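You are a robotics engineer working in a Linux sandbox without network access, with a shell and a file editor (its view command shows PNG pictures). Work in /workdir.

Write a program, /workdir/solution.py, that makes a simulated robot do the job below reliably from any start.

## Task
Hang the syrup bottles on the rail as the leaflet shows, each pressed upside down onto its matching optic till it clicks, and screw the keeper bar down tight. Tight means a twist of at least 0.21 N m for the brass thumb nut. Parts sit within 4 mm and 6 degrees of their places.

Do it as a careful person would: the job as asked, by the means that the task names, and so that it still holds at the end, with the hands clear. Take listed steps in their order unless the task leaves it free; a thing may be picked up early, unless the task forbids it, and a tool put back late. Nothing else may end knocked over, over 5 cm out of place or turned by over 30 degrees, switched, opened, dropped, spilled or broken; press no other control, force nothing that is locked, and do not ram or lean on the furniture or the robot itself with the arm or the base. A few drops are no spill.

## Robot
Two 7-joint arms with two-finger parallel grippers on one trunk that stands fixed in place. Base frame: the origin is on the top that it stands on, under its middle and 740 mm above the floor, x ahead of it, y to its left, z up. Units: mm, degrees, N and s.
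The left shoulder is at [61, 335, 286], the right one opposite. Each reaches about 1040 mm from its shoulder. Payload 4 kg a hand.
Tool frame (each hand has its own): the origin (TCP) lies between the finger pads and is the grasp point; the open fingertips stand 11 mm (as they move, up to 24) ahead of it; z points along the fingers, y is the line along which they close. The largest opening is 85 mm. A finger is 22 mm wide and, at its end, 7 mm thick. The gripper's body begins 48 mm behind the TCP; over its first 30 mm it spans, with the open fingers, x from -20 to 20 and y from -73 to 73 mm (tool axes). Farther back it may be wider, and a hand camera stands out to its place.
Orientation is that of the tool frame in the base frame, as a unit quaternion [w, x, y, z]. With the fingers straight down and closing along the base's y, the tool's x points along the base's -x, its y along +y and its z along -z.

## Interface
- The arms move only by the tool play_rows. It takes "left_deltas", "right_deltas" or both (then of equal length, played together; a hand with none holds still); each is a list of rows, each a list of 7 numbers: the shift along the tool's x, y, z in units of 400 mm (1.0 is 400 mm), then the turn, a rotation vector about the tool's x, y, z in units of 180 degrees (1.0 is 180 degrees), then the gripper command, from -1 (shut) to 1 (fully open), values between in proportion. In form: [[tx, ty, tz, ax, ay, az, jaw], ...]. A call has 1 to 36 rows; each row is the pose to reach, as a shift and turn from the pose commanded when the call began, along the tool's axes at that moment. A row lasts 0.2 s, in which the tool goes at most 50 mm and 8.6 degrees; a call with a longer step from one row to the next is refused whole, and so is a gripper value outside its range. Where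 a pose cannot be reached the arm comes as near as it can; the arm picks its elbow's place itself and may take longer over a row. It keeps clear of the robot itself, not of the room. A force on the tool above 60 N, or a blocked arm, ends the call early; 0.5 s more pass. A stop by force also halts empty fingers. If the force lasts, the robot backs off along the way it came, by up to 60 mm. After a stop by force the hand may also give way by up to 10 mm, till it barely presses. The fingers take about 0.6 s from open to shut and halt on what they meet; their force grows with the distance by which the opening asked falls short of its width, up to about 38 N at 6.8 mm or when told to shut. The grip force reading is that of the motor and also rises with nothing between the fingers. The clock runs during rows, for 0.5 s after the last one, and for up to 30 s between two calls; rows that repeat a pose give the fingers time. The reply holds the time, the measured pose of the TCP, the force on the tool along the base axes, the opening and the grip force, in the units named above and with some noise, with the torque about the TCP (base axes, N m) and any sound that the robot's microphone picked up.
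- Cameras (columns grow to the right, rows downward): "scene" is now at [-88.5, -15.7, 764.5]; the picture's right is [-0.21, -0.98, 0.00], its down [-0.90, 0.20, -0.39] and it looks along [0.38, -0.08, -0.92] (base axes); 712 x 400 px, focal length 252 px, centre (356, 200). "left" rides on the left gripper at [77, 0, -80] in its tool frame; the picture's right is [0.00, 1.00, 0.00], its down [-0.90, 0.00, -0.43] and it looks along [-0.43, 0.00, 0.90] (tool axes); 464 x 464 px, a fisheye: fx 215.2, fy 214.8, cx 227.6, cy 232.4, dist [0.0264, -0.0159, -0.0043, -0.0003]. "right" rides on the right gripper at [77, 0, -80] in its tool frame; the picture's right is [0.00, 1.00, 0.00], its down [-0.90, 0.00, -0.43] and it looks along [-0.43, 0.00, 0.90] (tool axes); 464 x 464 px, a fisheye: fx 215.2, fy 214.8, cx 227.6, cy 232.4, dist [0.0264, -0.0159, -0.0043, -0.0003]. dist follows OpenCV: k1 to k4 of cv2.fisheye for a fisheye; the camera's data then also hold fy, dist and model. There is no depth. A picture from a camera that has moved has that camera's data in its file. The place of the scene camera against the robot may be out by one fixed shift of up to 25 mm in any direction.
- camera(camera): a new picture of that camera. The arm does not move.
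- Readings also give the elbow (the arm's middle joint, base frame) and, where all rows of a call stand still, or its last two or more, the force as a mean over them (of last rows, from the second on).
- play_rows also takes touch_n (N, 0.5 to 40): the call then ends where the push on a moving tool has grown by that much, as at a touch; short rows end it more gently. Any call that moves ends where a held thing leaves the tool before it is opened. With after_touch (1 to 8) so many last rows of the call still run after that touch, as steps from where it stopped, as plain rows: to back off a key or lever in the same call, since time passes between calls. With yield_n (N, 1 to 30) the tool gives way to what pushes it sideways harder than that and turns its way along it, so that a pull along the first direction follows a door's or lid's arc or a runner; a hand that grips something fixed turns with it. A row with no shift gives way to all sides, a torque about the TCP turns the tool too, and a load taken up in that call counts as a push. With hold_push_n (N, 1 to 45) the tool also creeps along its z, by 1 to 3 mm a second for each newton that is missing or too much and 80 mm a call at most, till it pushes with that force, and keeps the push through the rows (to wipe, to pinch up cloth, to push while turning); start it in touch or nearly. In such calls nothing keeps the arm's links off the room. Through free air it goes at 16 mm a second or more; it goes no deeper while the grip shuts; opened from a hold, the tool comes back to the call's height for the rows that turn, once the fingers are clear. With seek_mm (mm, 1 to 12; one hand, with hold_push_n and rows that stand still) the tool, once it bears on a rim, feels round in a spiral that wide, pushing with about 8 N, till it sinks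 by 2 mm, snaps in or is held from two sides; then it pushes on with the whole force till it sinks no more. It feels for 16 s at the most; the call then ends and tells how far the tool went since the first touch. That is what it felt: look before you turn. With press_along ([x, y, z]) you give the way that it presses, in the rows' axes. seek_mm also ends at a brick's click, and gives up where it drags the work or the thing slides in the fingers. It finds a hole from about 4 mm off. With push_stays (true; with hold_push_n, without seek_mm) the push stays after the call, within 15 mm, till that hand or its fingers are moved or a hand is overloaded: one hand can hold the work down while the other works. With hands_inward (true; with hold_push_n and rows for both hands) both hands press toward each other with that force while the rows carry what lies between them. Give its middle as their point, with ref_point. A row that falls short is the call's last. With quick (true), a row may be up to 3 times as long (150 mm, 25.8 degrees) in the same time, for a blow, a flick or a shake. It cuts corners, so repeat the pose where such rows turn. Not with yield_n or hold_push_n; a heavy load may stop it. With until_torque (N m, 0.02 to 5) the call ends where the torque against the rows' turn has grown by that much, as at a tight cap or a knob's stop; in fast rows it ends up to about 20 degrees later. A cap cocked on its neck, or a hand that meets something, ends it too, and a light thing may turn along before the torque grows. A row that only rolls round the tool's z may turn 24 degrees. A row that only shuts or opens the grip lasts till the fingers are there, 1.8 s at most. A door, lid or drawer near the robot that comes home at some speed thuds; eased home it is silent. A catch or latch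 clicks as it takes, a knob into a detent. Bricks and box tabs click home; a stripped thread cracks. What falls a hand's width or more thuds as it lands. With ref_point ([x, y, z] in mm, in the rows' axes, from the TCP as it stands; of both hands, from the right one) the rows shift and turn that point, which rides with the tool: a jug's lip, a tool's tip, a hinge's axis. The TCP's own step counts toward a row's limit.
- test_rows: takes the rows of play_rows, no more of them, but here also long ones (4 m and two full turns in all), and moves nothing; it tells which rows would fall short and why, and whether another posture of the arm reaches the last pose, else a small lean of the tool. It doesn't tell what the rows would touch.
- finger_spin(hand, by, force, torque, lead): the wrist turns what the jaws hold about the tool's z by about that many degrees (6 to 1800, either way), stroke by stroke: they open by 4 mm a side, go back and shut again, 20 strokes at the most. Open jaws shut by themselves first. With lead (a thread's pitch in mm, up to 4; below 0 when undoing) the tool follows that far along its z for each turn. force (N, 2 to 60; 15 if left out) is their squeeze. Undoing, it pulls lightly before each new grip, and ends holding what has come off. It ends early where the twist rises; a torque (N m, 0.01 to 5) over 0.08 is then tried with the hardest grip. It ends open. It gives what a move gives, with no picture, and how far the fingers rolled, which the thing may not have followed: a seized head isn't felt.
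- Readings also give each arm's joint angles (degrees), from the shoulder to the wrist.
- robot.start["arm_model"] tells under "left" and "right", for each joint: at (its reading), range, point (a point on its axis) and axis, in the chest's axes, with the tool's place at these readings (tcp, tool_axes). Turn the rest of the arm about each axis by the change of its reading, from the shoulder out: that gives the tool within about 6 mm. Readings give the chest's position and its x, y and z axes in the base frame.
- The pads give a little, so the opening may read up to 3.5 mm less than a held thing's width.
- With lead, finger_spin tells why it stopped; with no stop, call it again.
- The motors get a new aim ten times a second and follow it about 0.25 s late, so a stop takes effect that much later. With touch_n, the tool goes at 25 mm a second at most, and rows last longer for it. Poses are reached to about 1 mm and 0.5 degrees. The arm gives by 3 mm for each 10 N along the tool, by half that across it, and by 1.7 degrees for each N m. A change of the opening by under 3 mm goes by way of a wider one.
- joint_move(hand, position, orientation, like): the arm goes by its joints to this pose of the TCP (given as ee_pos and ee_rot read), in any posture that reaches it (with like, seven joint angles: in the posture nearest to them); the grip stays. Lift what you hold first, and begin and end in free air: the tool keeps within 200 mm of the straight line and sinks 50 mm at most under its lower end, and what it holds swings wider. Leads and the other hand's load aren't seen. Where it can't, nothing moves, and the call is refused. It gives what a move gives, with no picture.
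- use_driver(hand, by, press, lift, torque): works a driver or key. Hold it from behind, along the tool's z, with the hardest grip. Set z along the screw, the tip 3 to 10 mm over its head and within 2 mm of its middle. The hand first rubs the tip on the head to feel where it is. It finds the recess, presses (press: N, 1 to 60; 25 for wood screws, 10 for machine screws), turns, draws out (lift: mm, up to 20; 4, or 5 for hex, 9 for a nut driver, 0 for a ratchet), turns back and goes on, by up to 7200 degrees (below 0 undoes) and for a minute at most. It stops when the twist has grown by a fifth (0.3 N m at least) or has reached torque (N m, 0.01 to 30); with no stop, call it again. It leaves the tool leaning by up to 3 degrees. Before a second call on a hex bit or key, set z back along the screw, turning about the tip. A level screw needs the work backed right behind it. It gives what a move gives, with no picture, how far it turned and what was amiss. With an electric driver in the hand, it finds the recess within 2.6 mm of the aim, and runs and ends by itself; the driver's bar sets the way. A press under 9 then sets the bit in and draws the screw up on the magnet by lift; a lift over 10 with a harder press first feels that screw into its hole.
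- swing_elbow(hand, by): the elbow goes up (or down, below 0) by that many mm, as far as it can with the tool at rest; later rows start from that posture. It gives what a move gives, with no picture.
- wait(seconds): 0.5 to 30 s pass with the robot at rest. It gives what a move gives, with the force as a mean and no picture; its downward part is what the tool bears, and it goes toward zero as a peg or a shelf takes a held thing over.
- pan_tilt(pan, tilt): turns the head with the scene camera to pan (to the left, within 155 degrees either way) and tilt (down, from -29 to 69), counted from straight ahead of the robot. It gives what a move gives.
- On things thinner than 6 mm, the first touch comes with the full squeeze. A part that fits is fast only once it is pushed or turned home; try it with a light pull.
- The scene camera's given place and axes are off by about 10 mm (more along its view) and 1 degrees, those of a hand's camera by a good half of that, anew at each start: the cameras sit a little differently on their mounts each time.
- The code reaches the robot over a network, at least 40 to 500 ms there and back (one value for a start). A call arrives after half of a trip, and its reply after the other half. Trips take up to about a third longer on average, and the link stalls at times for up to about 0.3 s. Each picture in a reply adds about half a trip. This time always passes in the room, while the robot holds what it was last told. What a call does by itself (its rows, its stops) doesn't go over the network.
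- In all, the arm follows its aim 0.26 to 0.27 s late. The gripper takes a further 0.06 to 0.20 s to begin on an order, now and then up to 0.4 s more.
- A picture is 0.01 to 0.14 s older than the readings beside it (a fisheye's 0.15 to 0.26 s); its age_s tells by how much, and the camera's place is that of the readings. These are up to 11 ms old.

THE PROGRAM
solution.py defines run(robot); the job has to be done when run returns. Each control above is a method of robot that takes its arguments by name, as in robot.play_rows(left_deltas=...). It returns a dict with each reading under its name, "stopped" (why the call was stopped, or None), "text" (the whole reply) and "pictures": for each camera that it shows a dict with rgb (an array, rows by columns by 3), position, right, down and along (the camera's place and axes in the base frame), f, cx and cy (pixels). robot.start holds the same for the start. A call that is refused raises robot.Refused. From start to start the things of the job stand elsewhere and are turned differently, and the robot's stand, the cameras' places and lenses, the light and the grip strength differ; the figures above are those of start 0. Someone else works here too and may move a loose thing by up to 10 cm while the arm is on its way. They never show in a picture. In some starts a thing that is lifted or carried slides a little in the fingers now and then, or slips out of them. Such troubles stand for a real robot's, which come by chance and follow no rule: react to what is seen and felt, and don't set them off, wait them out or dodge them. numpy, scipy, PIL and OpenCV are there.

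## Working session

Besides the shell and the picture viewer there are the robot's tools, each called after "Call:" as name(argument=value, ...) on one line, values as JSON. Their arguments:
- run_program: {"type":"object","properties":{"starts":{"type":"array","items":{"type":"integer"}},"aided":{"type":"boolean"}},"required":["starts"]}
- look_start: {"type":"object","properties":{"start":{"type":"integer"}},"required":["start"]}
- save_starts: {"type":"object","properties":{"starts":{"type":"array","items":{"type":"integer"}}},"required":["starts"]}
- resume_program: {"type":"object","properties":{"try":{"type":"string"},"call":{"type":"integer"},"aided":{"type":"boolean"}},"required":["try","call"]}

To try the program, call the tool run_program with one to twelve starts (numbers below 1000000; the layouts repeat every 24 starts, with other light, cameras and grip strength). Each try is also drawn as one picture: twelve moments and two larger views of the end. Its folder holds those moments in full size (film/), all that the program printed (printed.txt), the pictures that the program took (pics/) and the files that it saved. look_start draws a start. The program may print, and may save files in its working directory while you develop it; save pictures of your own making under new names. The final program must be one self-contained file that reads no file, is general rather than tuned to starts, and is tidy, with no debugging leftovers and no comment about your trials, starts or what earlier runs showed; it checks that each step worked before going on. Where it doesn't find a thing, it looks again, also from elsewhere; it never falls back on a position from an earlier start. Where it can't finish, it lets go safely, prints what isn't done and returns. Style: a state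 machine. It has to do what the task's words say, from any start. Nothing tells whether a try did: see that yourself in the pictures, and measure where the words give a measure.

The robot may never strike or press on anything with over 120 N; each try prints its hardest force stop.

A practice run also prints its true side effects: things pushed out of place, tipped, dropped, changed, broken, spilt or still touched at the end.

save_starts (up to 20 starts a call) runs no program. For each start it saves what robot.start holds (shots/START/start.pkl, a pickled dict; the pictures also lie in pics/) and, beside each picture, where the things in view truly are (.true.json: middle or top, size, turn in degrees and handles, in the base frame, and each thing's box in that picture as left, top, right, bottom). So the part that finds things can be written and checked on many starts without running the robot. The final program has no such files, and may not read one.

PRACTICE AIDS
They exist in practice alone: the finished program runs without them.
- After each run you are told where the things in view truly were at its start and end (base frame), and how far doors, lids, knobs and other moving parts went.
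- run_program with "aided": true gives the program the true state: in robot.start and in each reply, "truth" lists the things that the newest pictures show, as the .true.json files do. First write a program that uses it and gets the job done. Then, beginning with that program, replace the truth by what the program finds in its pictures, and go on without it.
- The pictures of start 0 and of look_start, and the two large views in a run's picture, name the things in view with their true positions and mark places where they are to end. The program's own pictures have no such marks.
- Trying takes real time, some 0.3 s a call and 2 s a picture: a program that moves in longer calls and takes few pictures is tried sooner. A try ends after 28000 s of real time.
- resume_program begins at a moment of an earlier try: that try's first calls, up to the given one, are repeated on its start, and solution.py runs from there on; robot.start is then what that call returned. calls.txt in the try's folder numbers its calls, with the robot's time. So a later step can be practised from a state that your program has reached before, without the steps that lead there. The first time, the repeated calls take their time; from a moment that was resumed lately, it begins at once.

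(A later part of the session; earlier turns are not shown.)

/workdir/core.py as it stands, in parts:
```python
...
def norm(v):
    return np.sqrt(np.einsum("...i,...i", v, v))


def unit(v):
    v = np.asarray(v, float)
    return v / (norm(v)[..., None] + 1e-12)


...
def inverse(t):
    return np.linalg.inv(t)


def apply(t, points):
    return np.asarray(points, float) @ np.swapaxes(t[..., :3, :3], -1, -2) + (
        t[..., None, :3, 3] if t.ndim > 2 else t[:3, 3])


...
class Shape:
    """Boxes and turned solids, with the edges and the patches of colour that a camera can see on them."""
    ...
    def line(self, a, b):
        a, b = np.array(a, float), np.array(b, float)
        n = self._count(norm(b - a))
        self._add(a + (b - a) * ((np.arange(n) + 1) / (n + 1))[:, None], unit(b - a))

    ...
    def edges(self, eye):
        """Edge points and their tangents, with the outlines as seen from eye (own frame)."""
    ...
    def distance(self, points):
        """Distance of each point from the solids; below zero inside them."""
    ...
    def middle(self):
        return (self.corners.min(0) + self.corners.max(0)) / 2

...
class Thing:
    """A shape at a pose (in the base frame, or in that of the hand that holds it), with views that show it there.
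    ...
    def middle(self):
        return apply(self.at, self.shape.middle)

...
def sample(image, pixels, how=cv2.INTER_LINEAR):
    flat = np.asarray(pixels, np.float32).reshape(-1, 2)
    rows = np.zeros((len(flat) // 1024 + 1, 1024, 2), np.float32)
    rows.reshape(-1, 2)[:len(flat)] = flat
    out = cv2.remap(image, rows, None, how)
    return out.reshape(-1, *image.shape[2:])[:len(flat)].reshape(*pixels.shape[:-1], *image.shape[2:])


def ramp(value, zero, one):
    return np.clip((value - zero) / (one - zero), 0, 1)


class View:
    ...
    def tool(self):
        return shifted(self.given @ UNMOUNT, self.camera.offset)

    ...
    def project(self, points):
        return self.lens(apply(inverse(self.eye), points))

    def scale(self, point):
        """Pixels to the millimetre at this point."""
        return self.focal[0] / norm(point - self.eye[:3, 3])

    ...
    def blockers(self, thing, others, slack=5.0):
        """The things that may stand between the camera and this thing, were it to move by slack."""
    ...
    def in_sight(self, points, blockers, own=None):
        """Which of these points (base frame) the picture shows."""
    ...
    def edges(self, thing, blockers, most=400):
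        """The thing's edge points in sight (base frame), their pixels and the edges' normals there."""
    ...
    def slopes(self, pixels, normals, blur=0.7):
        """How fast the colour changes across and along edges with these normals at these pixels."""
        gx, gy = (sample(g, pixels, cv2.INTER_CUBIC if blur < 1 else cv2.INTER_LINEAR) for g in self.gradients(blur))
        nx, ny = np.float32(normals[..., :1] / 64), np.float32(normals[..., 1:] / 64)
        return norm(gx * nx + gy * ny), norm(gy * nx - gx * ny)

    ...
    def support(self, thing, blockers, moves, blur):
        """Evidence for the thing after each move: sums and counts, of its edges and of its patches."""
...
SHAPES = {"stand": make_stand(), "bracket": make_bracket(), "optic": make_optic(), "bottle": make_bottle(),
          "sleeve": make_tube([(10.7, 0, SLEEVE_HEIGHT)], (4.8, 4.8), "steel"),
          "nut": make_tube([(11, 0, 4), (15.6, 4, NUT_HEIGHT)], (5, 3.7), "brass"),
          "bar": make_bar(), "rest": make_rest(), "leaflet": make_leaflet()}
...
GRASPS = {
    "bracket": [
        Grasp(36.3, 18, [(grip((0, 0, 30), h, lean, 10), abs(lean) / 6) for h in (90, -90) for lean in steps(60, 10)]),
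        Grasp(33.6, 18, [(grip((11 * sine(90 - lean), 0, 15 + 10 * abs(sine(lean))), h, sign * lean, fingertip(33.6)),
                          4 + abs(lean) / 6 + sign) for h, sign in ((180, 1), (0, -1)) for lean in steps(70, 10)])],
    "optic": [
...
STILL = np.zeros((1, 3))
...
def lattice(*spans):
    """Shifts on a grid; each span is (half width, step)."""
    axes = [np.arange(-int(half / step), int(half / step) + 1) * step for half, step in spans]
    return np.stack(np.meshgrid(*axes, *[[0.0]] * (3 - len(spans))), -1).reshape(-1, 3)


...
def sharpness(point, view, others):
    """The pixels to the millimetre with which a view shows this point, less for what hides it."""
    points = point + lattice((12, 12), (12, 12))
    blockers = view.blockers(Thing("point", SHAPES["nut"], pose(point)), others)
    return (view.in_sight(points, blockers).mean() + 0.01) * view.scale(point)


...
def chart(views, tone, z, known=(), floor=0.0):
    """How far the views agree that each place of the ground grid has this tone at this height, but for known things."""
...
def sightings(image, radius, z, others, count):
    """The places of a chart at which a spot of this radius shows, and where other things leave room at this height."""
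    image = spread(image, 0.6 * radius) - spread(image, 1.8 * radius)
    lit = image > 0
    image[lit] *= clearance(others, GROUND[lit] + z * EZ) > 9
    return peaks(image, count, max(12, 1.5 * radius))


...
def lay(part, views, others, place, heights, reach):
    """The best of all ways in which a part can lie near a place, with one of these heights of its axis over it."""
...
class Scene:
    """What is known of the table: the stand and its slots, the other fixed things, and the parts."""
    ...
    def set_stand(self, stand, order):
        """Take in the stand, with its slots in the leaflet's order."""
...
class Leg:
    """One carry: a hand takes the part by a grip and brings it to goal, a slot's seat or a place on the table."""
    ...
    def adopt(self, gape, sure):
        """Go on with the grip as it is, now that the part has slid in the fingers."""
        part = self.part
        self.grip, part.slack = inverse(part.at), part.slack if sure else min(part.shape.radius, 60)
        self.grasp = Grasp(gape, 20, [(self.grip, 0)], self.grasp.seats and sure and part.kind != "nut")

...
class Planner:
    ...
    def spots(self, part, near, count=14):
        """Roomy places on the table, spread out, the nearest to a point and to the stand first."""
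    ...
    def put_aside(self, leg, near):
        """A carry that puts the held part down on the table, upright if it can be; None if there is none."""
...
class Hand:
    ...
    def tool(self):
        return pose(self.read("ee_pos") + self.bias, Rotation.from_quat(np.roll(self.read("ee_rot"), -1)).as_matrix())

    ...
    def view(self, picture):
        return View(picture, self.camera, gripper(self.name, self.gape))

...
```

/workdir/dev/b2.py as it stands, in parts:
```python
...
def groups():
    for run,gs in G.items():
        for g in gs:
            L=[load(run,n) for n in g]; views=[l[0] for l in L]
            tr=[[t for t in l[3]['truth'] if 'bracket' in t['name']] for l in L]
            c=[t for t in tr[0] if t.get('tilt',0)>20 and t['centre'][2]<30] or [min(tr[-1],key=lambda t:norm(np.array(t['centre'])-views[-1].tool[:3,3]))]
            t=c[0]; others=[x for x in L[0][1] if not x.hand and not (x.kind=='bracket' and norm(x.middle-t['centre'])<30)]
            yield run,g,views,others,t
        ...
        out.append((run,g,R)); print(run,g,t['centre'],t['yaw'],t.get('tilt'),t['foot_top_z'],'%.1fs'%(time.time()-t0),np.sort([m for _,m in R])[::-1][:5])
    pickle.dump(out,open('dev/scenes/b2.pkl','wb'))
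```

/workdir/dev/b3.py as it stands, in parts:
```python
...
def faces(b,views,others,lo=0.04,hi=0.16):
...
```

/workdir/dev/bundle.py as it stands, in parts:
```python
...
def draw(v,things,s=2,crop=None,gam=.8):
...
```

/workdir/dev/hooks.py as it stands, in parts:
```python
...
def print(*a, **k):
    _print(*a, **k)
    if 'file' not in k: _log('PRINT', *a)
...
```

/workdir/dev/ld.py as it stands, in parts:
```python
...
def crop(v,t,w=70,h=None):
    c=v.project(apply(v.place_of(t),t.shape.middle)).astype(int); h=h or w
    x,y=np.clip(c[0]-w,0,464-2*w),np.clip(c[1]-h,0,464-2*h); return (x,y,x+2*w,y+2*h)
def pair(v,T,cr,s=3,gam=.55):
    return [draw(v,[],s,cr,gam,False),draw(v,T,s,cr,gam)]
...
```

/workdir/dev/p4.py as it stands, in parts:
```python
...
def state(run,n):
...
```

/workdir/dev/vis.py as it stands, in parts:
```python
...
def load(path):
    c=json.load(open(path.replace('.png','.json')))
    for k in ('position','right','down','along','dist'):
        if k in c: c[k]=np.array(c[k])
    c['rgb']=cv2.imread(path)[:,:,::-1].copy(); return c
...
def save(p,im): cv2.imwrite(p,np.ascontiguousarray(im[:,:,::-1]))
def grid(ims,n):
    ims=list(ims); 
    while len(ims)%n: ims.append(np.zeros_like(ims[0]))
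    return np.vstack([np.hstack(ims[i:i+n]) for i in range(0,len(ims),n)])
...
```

View /workdir/v/a.png

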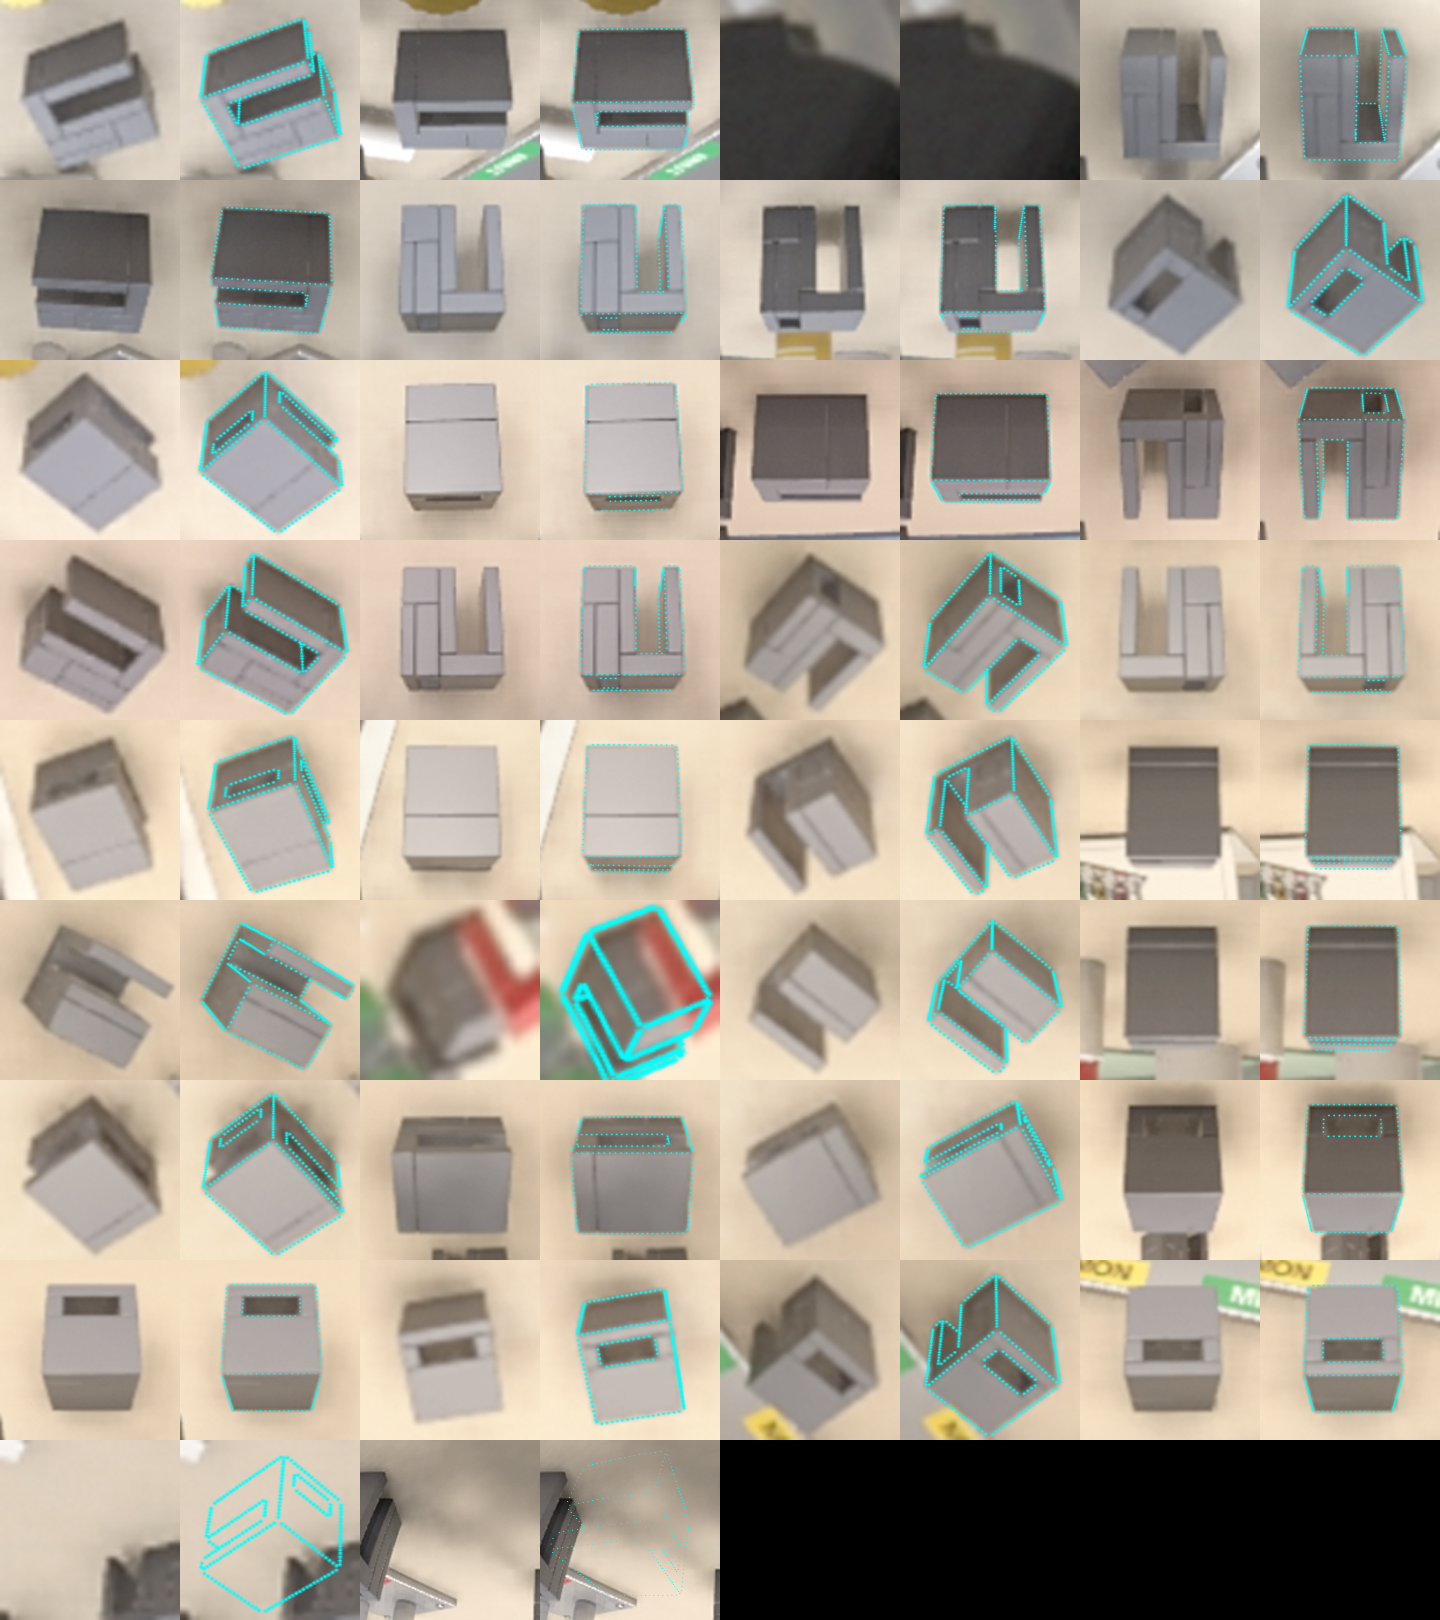

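```bash
cd /workdir && export OMP_NUM_THREADS=1 OPENBLAS_NUM_THREADS=1; cat > dev/b4.py <<'E'
from dev.b3 import *
TRUE=[3,3,3,3,2,3,3,3,0,1,1,3,1,3,3,3]
D=pickle.load(open('dev/scenes/b2.pkl','rb'))
def faces2(b,view,others,lo=0.03,hi=0.12):
    tot=wt=0
    for axis in range(3):
        eye=apply(inverse(b.at),view.eye[:3,3])
        pts=S.middle+lattice(*[(0 if i==axis else (HI-LO)[i]/2-2,1.5) for i in range(3)])
        pts[:,axis]=(HI if eye[axis]>S.middle[axis] else LO)[axis]
        d=HOLL.distance(pts); pts,op=pts[abs(d)>1.2],d[abs(d)>1.2]<0
        facing=unit(eye-pts.mean(0))[axis]*np.sign(eye[axis]-S.middle[axis])
        P=apply(b.at,pts); seen=view.in_sight(P,view.blockers(b,others))
        if facing<0.15 or (seen&~op).sum()<20: continue
        c=np.log(sample(np.float32(view.rgb).mean(2)+8,view.project(P[seen]))); op=op[seen]
        A=np.column_stack([pts[seen],np.ones(len(op))]); k=np.linalg.lstsq(A[~op],c[~op],rcond=None)[0]
        odd=ramp(np.abs(c-A@k),lo,hi)
        w=facing*min(view.scale(b.middle),1.5)**2
        tot+=w*np.abs(odd-op).sum(); wt+=w*len(op)
    return tot,wt
SEAMS=Shape(2.0); SEAMS.boxes=S.boxes
SEAMS.line((17.6,-14,14.8),(17.6,14,14.8)); SEAMS.line((-18.7,-14,34.6),(-18.7,14,34.6))
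def seams(b,view,others):
    t=Thing('x',SEAMS,b.at); p,px,n=view.edges(t,view.blockers(b,others))
    if not len(p): return 0,0
    e=np.max([np.subtract(*view.slopes(px+s*n,n)) for s in np.arange(-2,2.1,.5)],axis=0).clip(0)
    w=min(view.scale(b.middle),1)**2
    return w*(e/(e+2)).sum(),w*len(e)
out=[]
for (run,g,views,others,t),(_,_,R),k in zip(groups(),D,TRUE):
    B=[Thing('bracket',S,at) for at,_ in R]; rows=[]
    for v in views:
        if sharpness(B[k].middle,v,others)<0.62: continue
        row=[]
        for b in B:
            s,c=v.support(b,v.blockers(b,others),STILL,0.7); row.append([*s[:,0],*c[:,0],*faces2(b,v,others),faces(b,[v],others),*seams(b,v,others)])
        rows.append(row)
    out.append((run,g,k,np.array(rows)))
pickle.dump(out,open('dev/scenes/b4.pkl','wb'))
E
python -m dev.b4; cat > dev/b5.py <<'E'
import pickle,numpy as np,itertools
D=pickle.load(open('dev/scenes/b4.pkl','rb'))
def ev(name,f):
    r=[]
    for n in (1,2,3):
        M=[];bad=[]
        for run,g,k,X in D:
            for c in itertools.combinations(range(len(X)),n):
                x=X[list(c)]; x[:,:,6]*=x[:,:,5]; s=f(*x.sum(0).T); M.append(s[k]-np.delete(s,k).max())
                if M[-1]<0: bad.append(g[0])
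        M=np.array(M); r.append(f'{(M>0).sum()}/{len(M)} min {M.min():.2f} med {np.median(M):.2f} {sorted(set(bad)) if n>1 else ""}')
    print(f'{name:28s}',' | '.join(r))
m=lambda e,p,ne,np_:0.6*e/(ne+4)+0.4*p/(np_+1)
ev('merit',lambda e,p,ne,np_,t,w,f,s,ns:m(e,p,ne,np_))
for b in (.2,.3,.4,.5): ev(f'sum {b}',lambda e,p,ne,np_,t,w,f,s,ns:(e-b*ne)/ne.mean())
ev('f2',lambda e,p,ne,np_,t,w,f,s,ns:-t/w)
ev('f',lambda e,p,ne,np_,t,w,f,s,ns:-f/w)
ev('merit-f',lambda e,p,ne,np_,t,w,f,s,ns:m(e,p,ne,np_)-f/w)
ev('merit-f2',lambda e,p,ne,np_,t,w,f,s,ns:m(e,p,ne,np_)-t/w)
for b in (.2,.3,.4):
  ev(f'sum {b}-f2',lambda e,p,ne,np_,t,w,f,s,ns:(e-b*ne)/ne.mean()-t/w)
  for k in (1,2): ev(f'sum {b}+seam {k}',lambda e,p,ne,np_,t,w,f,s,ns:(e-b*ne+k*(s-.3*ns))/ne.mean())
E
python -m dev.b5
```

```text
merit                        22/45 min -0.11 med -0.00  | 36/48 min -0.07 med 0.02 [72, 75, 103, 141, 242, 339] | 20/23 min -0.04 med 0.04 [103, 141, 339]
sum 0.2                      39/45 min -0.04 med 0.08  | 45/48 min -0.03 med 0.10 [339] | 22/23 min -0.03 med 0.14 [339]
sum 0.3                      39/45 min -0.04 med 0.08  | 45/48 min -0.03 med 0.10 [339] | 22/23 min -0.03 med 0.14 [339]
sum 0.4                      40/45 min -0.04 med 0.08  | 45/48 min -0.03 med 0.11 [339] | 22/23 min -0.03 med 0.14 [339]
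sum 0.5                      40/45 min -0.04 med 0.08  | 45/48 min -0.04 med 0.11 [339] | 22/23 min -0.03 med 0.14 [339]
f2                           37/45 min -0.05 med 0.08  | 45/48 min -0.03 med 0.10 [339] | 22/23 min -0.02 med 0.13 [339]
f                            31/45 min -0.15 med 0.05  | 43/48 min -0.06 med 0.06 [76, 141, 339] | 22/23 min -0.03 med 0.07 [339]
merit-f                      35/45 min -0.07 med 0.08  | 45/48 min -0.03 med 0.09 [103, 141] | 22/23 min -0.01 med 0.12 [103]
merit-f2                     39/45 min -0.08 med 0.14  | 46/48 min -0.03 med 0.16 [103] | 22/23 min -0.00 med 0.19 [103]
sum 0.2-f2                   40/45 min -0.08 med 0.21  | 45/48 min -0.06 med 0.23 [339] | 22/23 min -0.05 med 0.27 [339]
sum 0.2+seam 1               41/45 min -0.09 med 0.09  | 45/48 min -0.09 med 0.12 [339] | 22/23 min -0.08 med 0.14 [339]
sum 0.2+seam 2               41/45 min -0.16 med 0.12  | 45/48 min -0.15 med 0.13 [339] | 22/23 min -0.13 med 0.14 [339]
sum 0.3-f2                   41/45 min -0.08 med 0.21  | 45/48 min -0.06 med 0.23 [339] | 22/23 min -0.05 med 0.27 [339]
sum 0.3+seam 1               42/45 min -0.10 med 0.09  | 45/48 min -0.09 med 0.12 [339] | 22/23 min -0.08 med 0.14 [339]
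sum 0.3+seam 2               41/45 min -0.17 med 0.12  | 45/48 min -0.15 med 0.13 [339] | 22/23 min -0.13 med 0.14 [339]
sum 0.4-f2                   41/45 min -0.08 med 0.21  | 45/48 min -0.06 med 0.23 [339] | 22/23 min -0.05 med 0.27 [339]
sum 0.4+seam 1               42/45 min -0.10 med 0.09  | 45/48 min -0.09 med 0.12 [339] | 22/23 min -0.08 med 0.14 [339]
sum 0.4+seam 2               42/45 min -0.17 med 0.12  | 45/48 min -0.15 med 0.12 [339] | 22/23 min -0.14 med 0.14 [339]
```

```bash
cd /workdir && export OMP_NUM_THREADS=1 OPENBLAS_NUM_THREADS=1; cat > dev/b6.py <<'E'
from dev.b3 import *
D=pickle.load(open('dev/scenes/b2.pkl','rb')); ims=[]
for (run,g,views,others,t),(_,_,R) in zip(groups(),D):
    if g[0]!=339: continue
    for v in views:
        B=[Thing('bracket',S,R[i][0]) for i in (1,2)]; cr=crop(v,B[0],int(36*v.scale(B[0].middle)))
        ims+=[cv2.resize(x,(300,300)) for x in pair(v,B[:1],cr,4,.45)+[draw(v,B[1:],4,cr,.45)]]
V.save('v/a.png',V.grid(ims,3))
E
python -m dev.b6
```

```text
(no output)
```

View /workdir/v/a.png

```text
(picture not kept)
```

```bash
cd /workdir; export OMP_NUM_THREADS=1 OPENBLAS_NUM_THREADS=1; sed -i 's/TRUE=\[3,3,3,3,2,3,3,3,0,1,1,3,1,3,3,3\]/TRUE=[3,3,3,3,2,3,3,3,0,1,1,3,2,3,3,3]/' dev/b4.py; python -m dev.b4; python -m dev.b5
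```

```text
merit                        21/45 min -0.15 med -0.00  | 36/48 min -0.14 med 0.02 [72, 75, 103, 141, 242, 339] | 20/23 min -0.11 med 0.04 [103, 141, 339]
sum 0.2                      41/45 min -0.04 med 0.08  | 48/48 min 0.00 med 0.10 [] | 23/23 min 0.02 med 0.14 []
sum 0.3                      41/45 min -0.04 med 0.08  | 48/48 min 0.01 med 0.10 [] | 23/23 min 0.02 med 0.14 []
sum 0.4                      42/45 min -0.04 med 0.08  | 48/48 min 0.01 med 0.11 [] | 23/23 min 0.02 med 0.14 []
sum 0.5                      42/45 min -0.04 med 0.08  | 48/48 min 0.01 med 0.11 [] | 23/23 min 0.01 med 0.14 []
f2                           40/45 min -0.04 med 0.08  | 48/48 min 0.02 med 0.10 [] | 23/23 min 0.02 med 0.13 []
f                            33/45 min -0.15 med 0.05  | 46/48 min -0.06 med 0.06 [76, 141] | 23/23 min 0.00 med 0.07 []
merit-f                      35/45 min -0.11 med 0.07  | 42/48 min -0.08 med 0.09 [103, 141, 339] | 21/23 min -0.06 med 0.12 [103, 339]
merit-f2                     38/45 min -0.11 med 0.14  | 43/48 min -0.09 med 0.16 [103, 339] | 21/23 min -0.06 med 0.19 [103, 339]
sum 0.2-f2                   43/45 min -0.05 med 0.21  | 48/48 min 0.03 med 0.23 [] | 23/23 min 0.05 med 0.27 []
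sum 0.2+seam 1               44/45 min -0.02 med 0.09  | 48/48 min 0.04 med 0.12 [] | 23/23 min 0.06 med 0.14 []
sum 0.2+seam 2               44/45 min -0.06 med 0.13  | 48/48 min 0.04 med 0.13 [] | 23/23 min 0.06 med 0.14 []
sum 0.3-f2                   44/45 min -0.05 med 0.21  | 48/48 min 0.03 med 0.23 [] | 23/23 min 0.05 med 0.27 []
sum 0.3+seam 1               45/45 min 0.02 med 0.09  | 48/48 min 0.04 med 0.12 [] | 23/23 min 0.06 med 0.14 []
sum 0.3+seam 2               44/45 min -0.03 med 0.13  | 48/48 min 0.05 med 0.13 [] | 23/23 min 0.07 med 0.14 []
sum 0.4-f2                   44/45 min -0.05 med 0.21  | 48/48 min 0.03 med 0.23 [] | 23/23 min 0.05 med 0.27 []
sum 0.4+seam 1               45/45 min 0.03 med 0.09  | 48/48 min 0.05 med 0.12 [] | 23/23 min 0.06 med 0.14 []
sum 0.4+seam 2               45/45 min 0.00 med 0.13  | 48/48 min 0.06 med 0.12 [] | 23/23 min 0.07 med 0.14 []
```

```bash
cd /workdir && ./lg 028_start80 200 232 150; echo; grep -n -B14 -A6 "has no way" runs/028_start76/log.txt | grep -v "touch_n': 10" | cut -c1-170 | head -70
```

```text
 #200 pic right ([160.0, -326.0, 182.0], 86.0, 171, [158.0, 205.0])
carry #200 t=517
 #206 pic right ([379.0, -561.0, 67.0], -30.0, 180, [45.0, 88.0])
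 #208 {touch_n: 3} pos [367.8 -581.7 38.2] F [-0.2 -0.8 -0.5] w 34.0 | 11 : TOUCH |
 #212 pic right ([348.0, -641.0, 21.0], 30.0, 0, [0.0, 42.0])
 find_on_rail bracket 0.30 [157.6 -126.3 66.] z [-0. 0. 10.]
 find_on_rail bracket 0.27 [158. -175.9 75.7] z [-0. -4.3 9.]
 find_on_rail bracket 0.54 [157.8 -335.6 74.3] z [0. -2.9 9.6]
 find bracket 0.54 [157.8 -335.6 74.3] z [0. -2.9 9.6]
 #219 pic left ([280.0, -315.0, 21.0], -160.0, 0, [0.0, 42.0])
 find_on_rail bracket 0.26 [155.7 -152.8 65.7] z [-0. -1.3 9.9]
 find_on_rail bracket 0.23 [156.8 -281.3 76.8] z [-0.1 0.3 10.]
 find_on_rail bracket 0.33 [156.9 -340.8 66.4] z [-0.2 -2.6 9.7]
 find bracket 0.54 [473.6 -471.9 21.] z [0. 0. 10.]
 #227 pic right ([380.0, -561.0, 21.0], -31.0, 180, [0.0, 42.0])
 find_on_rail bracket 0.26 [156.5 -153.3 67.2] z [-0. -1.2 9.9]
 find_on_rail bracket 0.21 [156. -196.2 77.3] z [0.1 1.2 9.9]
 find_on_rail bracket 0.33 [156.5 -341.5 66.1] z [-0.2 -2.4 9.7]
 find bracket 0.48 [220.6 -109.3 26.] z [-2.3 9.7 0.2]
 #232 pic right ([280.0, -315.0, 21.0], -160.0, 0, [0.0, 42.0])
 find bracket 0.61 [379.6 -561. 21.] z [0. 0. 10.]
approach #232 t=602 bracket right right bracket z [-7.7 -0. -6.4]

49-   home_in 6 [-0.1 -0.1  0.4] [-0.3  0.1  0.1]
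50-   #61 play_rows {'touch_n': 4} pos [119.   -2.3  82.9] F [-1.2 -0.2  0.2] w 34.0 | stopped in row 15 (right hand): TOUCH | 
51-press #61 t=119 cpu=19 wall=48:45
52-   #62 play_rows {'hold_push_n': 15} pos [118.8  -1.7  82.5] F [ 0.1 -3.  13.8] w 34.0 | None | 
53-   proud 0.2 off [-0.5 -0.1] tool [-0.5  0.1 -0.2]
54-release #62 t=122 cpu=19 wall=48:49
55-   #66 pic right ([107.0, -2.0, 67.0], 90.0, 1, [46.0, 88.0])
56-inspect #66 t=126 cpu=19 wall=48:54
57-   seated 0.77
58-search #66 t=126 cpu=19 wall=48:54
59-choose #66 t=126 cpu=19 wall=48:54
60-approach #66 t=126 cpu=21 wall=48:55 bracket left right bracket z [ -0.  -0. -10.]
61:PRINT Trouble: the right arm has no way to its goal.
62-recover #66 t=126 cpu=22 wall=48:56
63-search #66 t=126 cpu=22 wall=48:56
64-choose #66 t=126 cpu=22 wall=48:56
65-approach #66 t=126 cpu=23 wall=48:58 bracket left right bracket z [-0.  -1.7 -9.8]
66:PRINT Trouble: the right arm has no way to its goal.
67-recover #66 t=126 cpu=24 wall=48:59
68-search #66 t=126 cpu=24 wall=48:59
69-choose #66 t=126 cpu=24 wall=48:59
70-approach #66 t=126 cpu=25 wall=49:00 bracket left right bracket z [ -0.  -0. -10.]
71-   #78 pic left ([240.0, -28.0, 21.0], -130.0, 0, [0.0, 42.0])
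72-   follow_part bracket 0.73 change [ 0.2 -0.3 -0.   0.   0.   0.6]
```

```bash
cd /workdir && tail -60 runs/028_start75/log.txt | grep -v "touch_n': 10" | cut -c1-170 | tail -42; cat runs/028_start75/printed.txt | uniq -c
```

```text
   home_in 7 [ 0.3 -0.7 -0.2] [-0.4  0.3 -0. ]
back_out #968 t=1531 cpu=150 wall=22:46
   #969 play_rows {'touch_n': 20} pos [ 201.5 -328.4  127.8] F [-0.5  0.1 -1.1] w 41.9 | None | 
PRINT Trouble: the red optic did not go home.
recover #969 t=1533 cpu=150 wall=22:47
retry #969 t=1533 cpu=150 wall=22:47
   #971 pic left ([192.0, -329.0, 117.0], 90.0, 1, [65.0, 169.0])
   follow_held red optic 0.77 change [ 0.1  0.  -0.   0.   0.  -0. ]
carry #971 t=1534 cpu=150 wall=22:50
   #972 play_rows {'touch_n': 8} pos [ 201.3 -328.1  188.9] F [ 0.8 -0.4 -0.6] w 41.9 | None | 
align #973 t=1540 cpu=150 wall=22:55
   #975 pic left ([193.0, -328.0, 117.0], 90.0, 0, [66.0, 169.0])
   follow_held red optic 0.76 change [ 0.  0. -0.  0.  0. -0.]
   sight: move [ -0.4  -1.3 -46. ] seat off [-0.4 -0.6  0.3] in hand [ 0.1  0.  -0.   0.   0.  -0. ] home [ 201.2 -328.5   82. ]
insert #976 t=1543 cpu=151 wall=23:00
   #978 pic left ([192.0, -329.0, 104.0], 90.0, 0, [52.0, 156.0])
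   follow_held red optic 0.77 change [-0.1 -0.   0.   0.  -0.1 -0. ]
   sight: move [  0.1   0.6 -32.7] seat off [-0.4 -0.8  0.2] in hand [-0.  0. -0.  0. -0. -0.] home [ 201.2 -328.5   81.9]
   home_in 7 [-0.3 -0.4  0.6] [ 0.3 -0.3 -0.3]
back_out #985 t=1552 cpu=151 wall=23:11
   #986 play_rows {'touch_n': 20} pos [ 200.2 -329.1  127.7] F [ 0.1 -0.3  0. ] w 41.9 | None | 
PRINT Trouble: the red optic did not go home.
recover #986 t=1554 cpu=151 wall=23:13
retry #986 t=1554 cpu=151 wall=23:13
   #988 pic left ([192.0, -329.0, 117.0], 91.0, 0, [65.0, 168.0])
   follow_held red optic 0.77 change [ 0.1 -0.   0.   0.   0.  -0. ]
carry #988 t=1555 cpu=151 wall=23:16
   #989 play_rows {'touch_n': 8} pos [ 201.1 -327.7  187.1] F [-0.3 -0.2 -0.3] w 41.9 | None | 
align #990 t=1561 cpu=151 wall=23:22
   #992 pic left ([192.0, -328.0, 117.0], 90.0, 1, [65.0, 169.0])
   follow_held red optic 0.77 change [ 0.  0. -0.  0.  0. -0.]
   sight: move [  0.5  -0.6 -45.7] seat off [-0.  -0.6  0.2] in hand [ 0.1  0.  -0.   0.   0.  -0. ] home [ 201.8 -328.5   81.9]
insert #993 t=1564 cpu=152 wall=23:26
   #995 pic left ([193.0, -328.0, 104.0], 91.0, 0, [52.0, 156.0])
   follow_held red optic 0.78 change [-0. -0. -0.  0. -0. -0.]
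   sight: move [  0.   -1.  -32.5] seat off [-0.2 -0.6  0.2] in hand [ 0.1 -0.  -0.   0.   0.  -0. ] home [ 201.1 -328.5   82. ]
   home_in 4 [-0.2 -0.  -0.5] [-0.2  0.1  0.1]
back_out #999 t=1570 cpu=152 wall=23:34
   #1000 play_rows {'touch_n': 20} pos [ 201.5 -328.8  127.2] F [-0.4  0.2 -1. ] w 41.9 | None | 
PRINT Trouble: the red optic did not go home.
PRINT Not done: green optic, yellow optic, red optic, green bottle, yellow bottle, red bottle, right sleeve, left sleeve, bar, right nut, left nut.
      1 Trouble: the bracket has slid in the fingers.
     38 Trouble: the red optic did not go home.
      1 Not done: green optic, yellow optic, red optic, green bottle, yellow bottle, red bottle, right sleeve, left sleeve, bar, right nut, left nut.
```

```bash
cd /workdir && export OMP_NUM_THREADS=1 OPENBLAS_NUM_THREADS=1; cat dev/p4.py | head -30; cat > dev/b7.py <<'E'
from dev.ld import *
ims=[]
for n in (212,227):
    v,T,p,d=load('028_start80',n); O=[t for t in T if not(t.kind=='bracket' and norm(t.middle-(380,-561,21))<30)]
    b=Thing('bracket',SHAPES['bracket'],np.eye(4)); S=Scene(); S.set_stand(T[4],{'green':88.,'yellow':0.,'red':-88.}); S.fixtures+=[t for t in T if t.kind in('leaflet','rest')]
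    ch=chart([v],'grey',30,O,0)*S.free_ground
    print(n,sightings(ch,16,30,O,3), sightings(chart([v],'grey',38)*S.free_ground,16,38,O,4))
    f,m=lay(b,[v],O,np.array([380,-561,0.]),(21,),12); print(m,f and f.middle)
    print([(str(t),t.middle) for t in O if norm(t.middle-(380,-561,21))<130])
    ims.append(draw(v,O,1.5 and 2,None,.8))
V.save('v/a.png',cv2.resize(V.grid(ims,2),None,fx=.7,fy=.7))
E
python -m dev.b7
```

```text
from dev.ld import *
import sys
def state(run,n):
    d=pickle.load(open(f'runs/{run}/state_{n}.pkl','rb')); S=Scene()
    T=[Thing(k,SHAPES[k],at,c) for k,at,c in d['things']]
    S.set_stand(T[0],{'green':88.0,'yellow':0.0,'red':-88.0})
    S.fixtures+=[t for t in T if t.kind in('leaflet','rest')]; S.parts=[t for t in T if t.kind not in('stand','leaflet','rest')]
    keys={(k,y):i for k,y,_,i in d['slots']}; S.slots=[s for s in S.slots if (s.kind,s.y) in keys]
    for s in S.slots: s.part=None if keys[s.kind,s.y] is None else S.parts[keys[s.kind,s.y]]
    st=pickle.load(open(f'shots/{int(run.split("start")[1])%24}/start.pkl','rb'))
    return S,Planner(S,{h:Arm(h,st) for h in HANDS})
if __name__=='__main__':
    S,P=state('022_start13',495)
    for t in S.things[4:]: print(t,t.middle.round(),end='; ')
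    p=[p for p in S.loose if p.kind=='bottle'][0]; print()
    for g in [righting(p)[0],*moving(p)]:
        print(g.width,len(g.grips),{h:(m>NO_WAY).sum() for (h,_),m in P.rate(p,[g]).items()}, 'hand gaps',P.space('left',g.opening,p).hand_gap(p.at@g.grips).max())
    print(P.spots(p,p.middle))
    print({k[0]:m.max() for k,m in P.places(S.next_slots[0],p).items()})
212 [[ 460. -488.    0.]
 [ 456. -704.    0.]
 [ 220.  136.    0.]] [[ 456. -496.    0.]
 [ 244. -516.    0.]
 [ 328. -444.    0.]
 [ 172. -444.    0.]]
0.6799749259807806 [ 379.26 -561.88   20.5 ]
[('green optic', array([ 323.97, -482.65,   51.5 ])), ('red optic', array([ 412.68, -474.01,   51.5 ])), ('bracket', array([ 348.4 , -641.58,   21.  ]))]
227 [[ 380. -556.    0.]
 [ 460.  392.    0.]
 [ 284.  392.    0.]] [[ 384. -556.    0.]
 [ 420. -136.    0.]
 [ 184. -428.    0.]
 [ 452.  392.    0.]]
0.5986143649315752 [ 379.42 -561.36   21.37]
[('green optic', array([ 323.97, -482.65,   51.5 ])), ('red optic', array([ 412.68, -474.01,   51.5 ])), ('bracket', array([ 348.4 , -641.58,   21.  ]))]
```

View /workdir/v/a.png

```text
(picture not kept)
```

```bash
cd /workdir; export OMP_NUM_THREADS=1 OPENBLAS_NUM_THREADS=1; ls runs/028_start75/state_*; cat > dev/b8.py <<'E'
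from dev.p4 import *
import re
run='028_start75'; n=max(int(re.findall(r'state_(\d+)',f)[0]) for f in glob.glob(f'runs/{run}/state_*'))
S,P=state(run,n); v,T,p,d=load(run,988)
part=[t for t in S.parts if (t.kind,t.colour)==(p.kind,p.colour)][0]; print('origin',part.middle); part.at,part.hand=p.at,p.hand
leg=Leg(part,p.hand,GRASPS['optic'][0],inverse(p.at),np.eye(4)); near=v.tool[:3,3]
print(np.array(P.spots(part,near))[:,:2].tolist())
print(np.array(P.spots(part,near,60))[:,:2].tolist())
t=time.time(); l=P.put_aside(leg,near); print(l and l.goal[:3,3],time.time()-t, leg.grip)
leg.adopt(43.4,False); l=P.put_aside(leg,near); print(l and l.goal[:3,3],time.time()-t)
E
python -m dev.b8; grep -n -m3 -A12 "^retry" runs/028_start75/log.txt | cut -c1-140 | grep -v touch_n | head -30; grep -c "^set_down" runs/028_start75/log.txt
```

```text
runs/028_start75/state_100.pkl
runs/028_start75/state_141.pkl
runs/028_start75/state_159.pkl
runs/028_start75/state_194.pkl
runs/028_start75/state_251.pkl
runs/028_start75/state_303.pkl
runs/028_start75/state_33.pkl
runs/028_start75/state_357.pkl
runs/028_start75/state_410.pkl
runs/028_start75/state_435.pkl
runs/028_start75/state_67.pkl
origin [381.31 286.97  51.5 ]
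[[140.0, -540.0], [200.0, -600.0], [380.0, -560.0], [320.0, -600.0], [140.0, -640.0], [260.0, -640.0], [200.0, -680.0], [380.0, -640.0], [320.0, -680.0], [260.0, -720.0], [160.0, -740.0], [380.0, -720.0], [320.0, -760.0], [220.0, -780.0]]
[[140.0, -540.0], [200.0, -600.0], [380.0, -560.0], [320.0, -600.0], [140.0, -640.0], [260.0, -640.0], [200.0, -680.0], [380.0, -640.0], [320.0, -680.0], [260.0, -720.0], [160.0, -740.0], [380.0, -720.0], [320.0, -760.0], [220.0, -780.0], [320.0, 280.0], [260.0, 320.0], [380.0, 320.0], [280.0, 60.0], [300.0, -140.0], [300.0, -380.0], [260.0, -560.0], [180.0, -480.0], [380.0, 240.0], [380.0, 40.0], [340.0, -500.0], [200.0, 0.0], [180.0, 300.0], [280.0, 220.0], [260.0, 140.0]]
None 0.2089083194732666 [[-0.91 -0.34 -0.24  0.98]
 [-0.33  0.94 -0.09  0.15]
 [ 0.26  0.   -0.97 61.51]
 [ 0.    0.    0.    1.  ]]
None 0.41556715965270996
107:retry #119 t=239 cpu=26 wall=51:32
108-   #121 pic right ([320.0, 280.0, 63.0], 150.0, 7, [39.0, 86.0])
109-   follow_held bracket 0.78 change [ 0.   0.  -0.2 -0.   0.1  0. ]
110-carry #121 t=240 cpu=27 wall=51:36
111-set_down #123 t=247 cpu=27 wall=51:47
112-   #125 pic right ([280.0, 320.0, 67.0], 90.0, 1, [46.0, 88.0])
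113-   follow_held bracket 0.76 change [-0.1  0.  -0.4 -0.   0.2 -0. ]
116-release #127 t=253 cpu=27 wall=51:59
117-   #131 pic right ([281.0, 320.0, 21.0], 90.0, 0, [0.0, 42.0])
118-settle #131 t=257 cpu=27 wall=52:05
119-search #131 t=257 cpu=27 wall=52:05
--
210:retry #222 t=425 cpu=40 wall=55:25
211-   #224 pic right ([192.0, -327.0, 118.0], 91.0, 1, [67.0, 170.0])
212-   follow_held red optic 0.77 change [ 0.   0.  -0.   0.  -0.1  0. ]
213-carry #224 t=426 cpu=41 wall=55:29
215-set_down #232 t=458 cpu=48 wall=56:08
216-   #234 pic right ([133.0, -541.0, 156.0], 95.0, 1, [104.0, 209.0])
217-   follow_held red optic 0.69 change [-0.4  0.   0.2 -0.  -0.1 -0. ]
220-release #236 t=466 cpu=48 wall=56:18
221-   #240 pic right ([133.0, -540.0, 52.0], 95.0, 0, [0.0, 103.0])
222-settle #240 t=470 cpu=48 wall=56:24
--
266:retry #277 t=538 cpu=60 wall=58:20
267-   #279 pic right ([191.0, -328.0, 120.0], 90.0, 0, [68.0, 172.0])
268-   follow_held red optic 0.72 change [ 0.1  0.  -0.1 -0.   0.1  0. ]
269-carry #279 t=539 cpu=60 wall=58:26
271-set_down #285 t=552 cpu=62 wall=58:49
272-   #287 pic right ([131.0, -540.0, 158.0], 90.0, 0, [106.0, 210.0])
273-   follow_held red optic 0.72 change [ 0.   0.   0.   0.   0.1 -0. ]
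8
```

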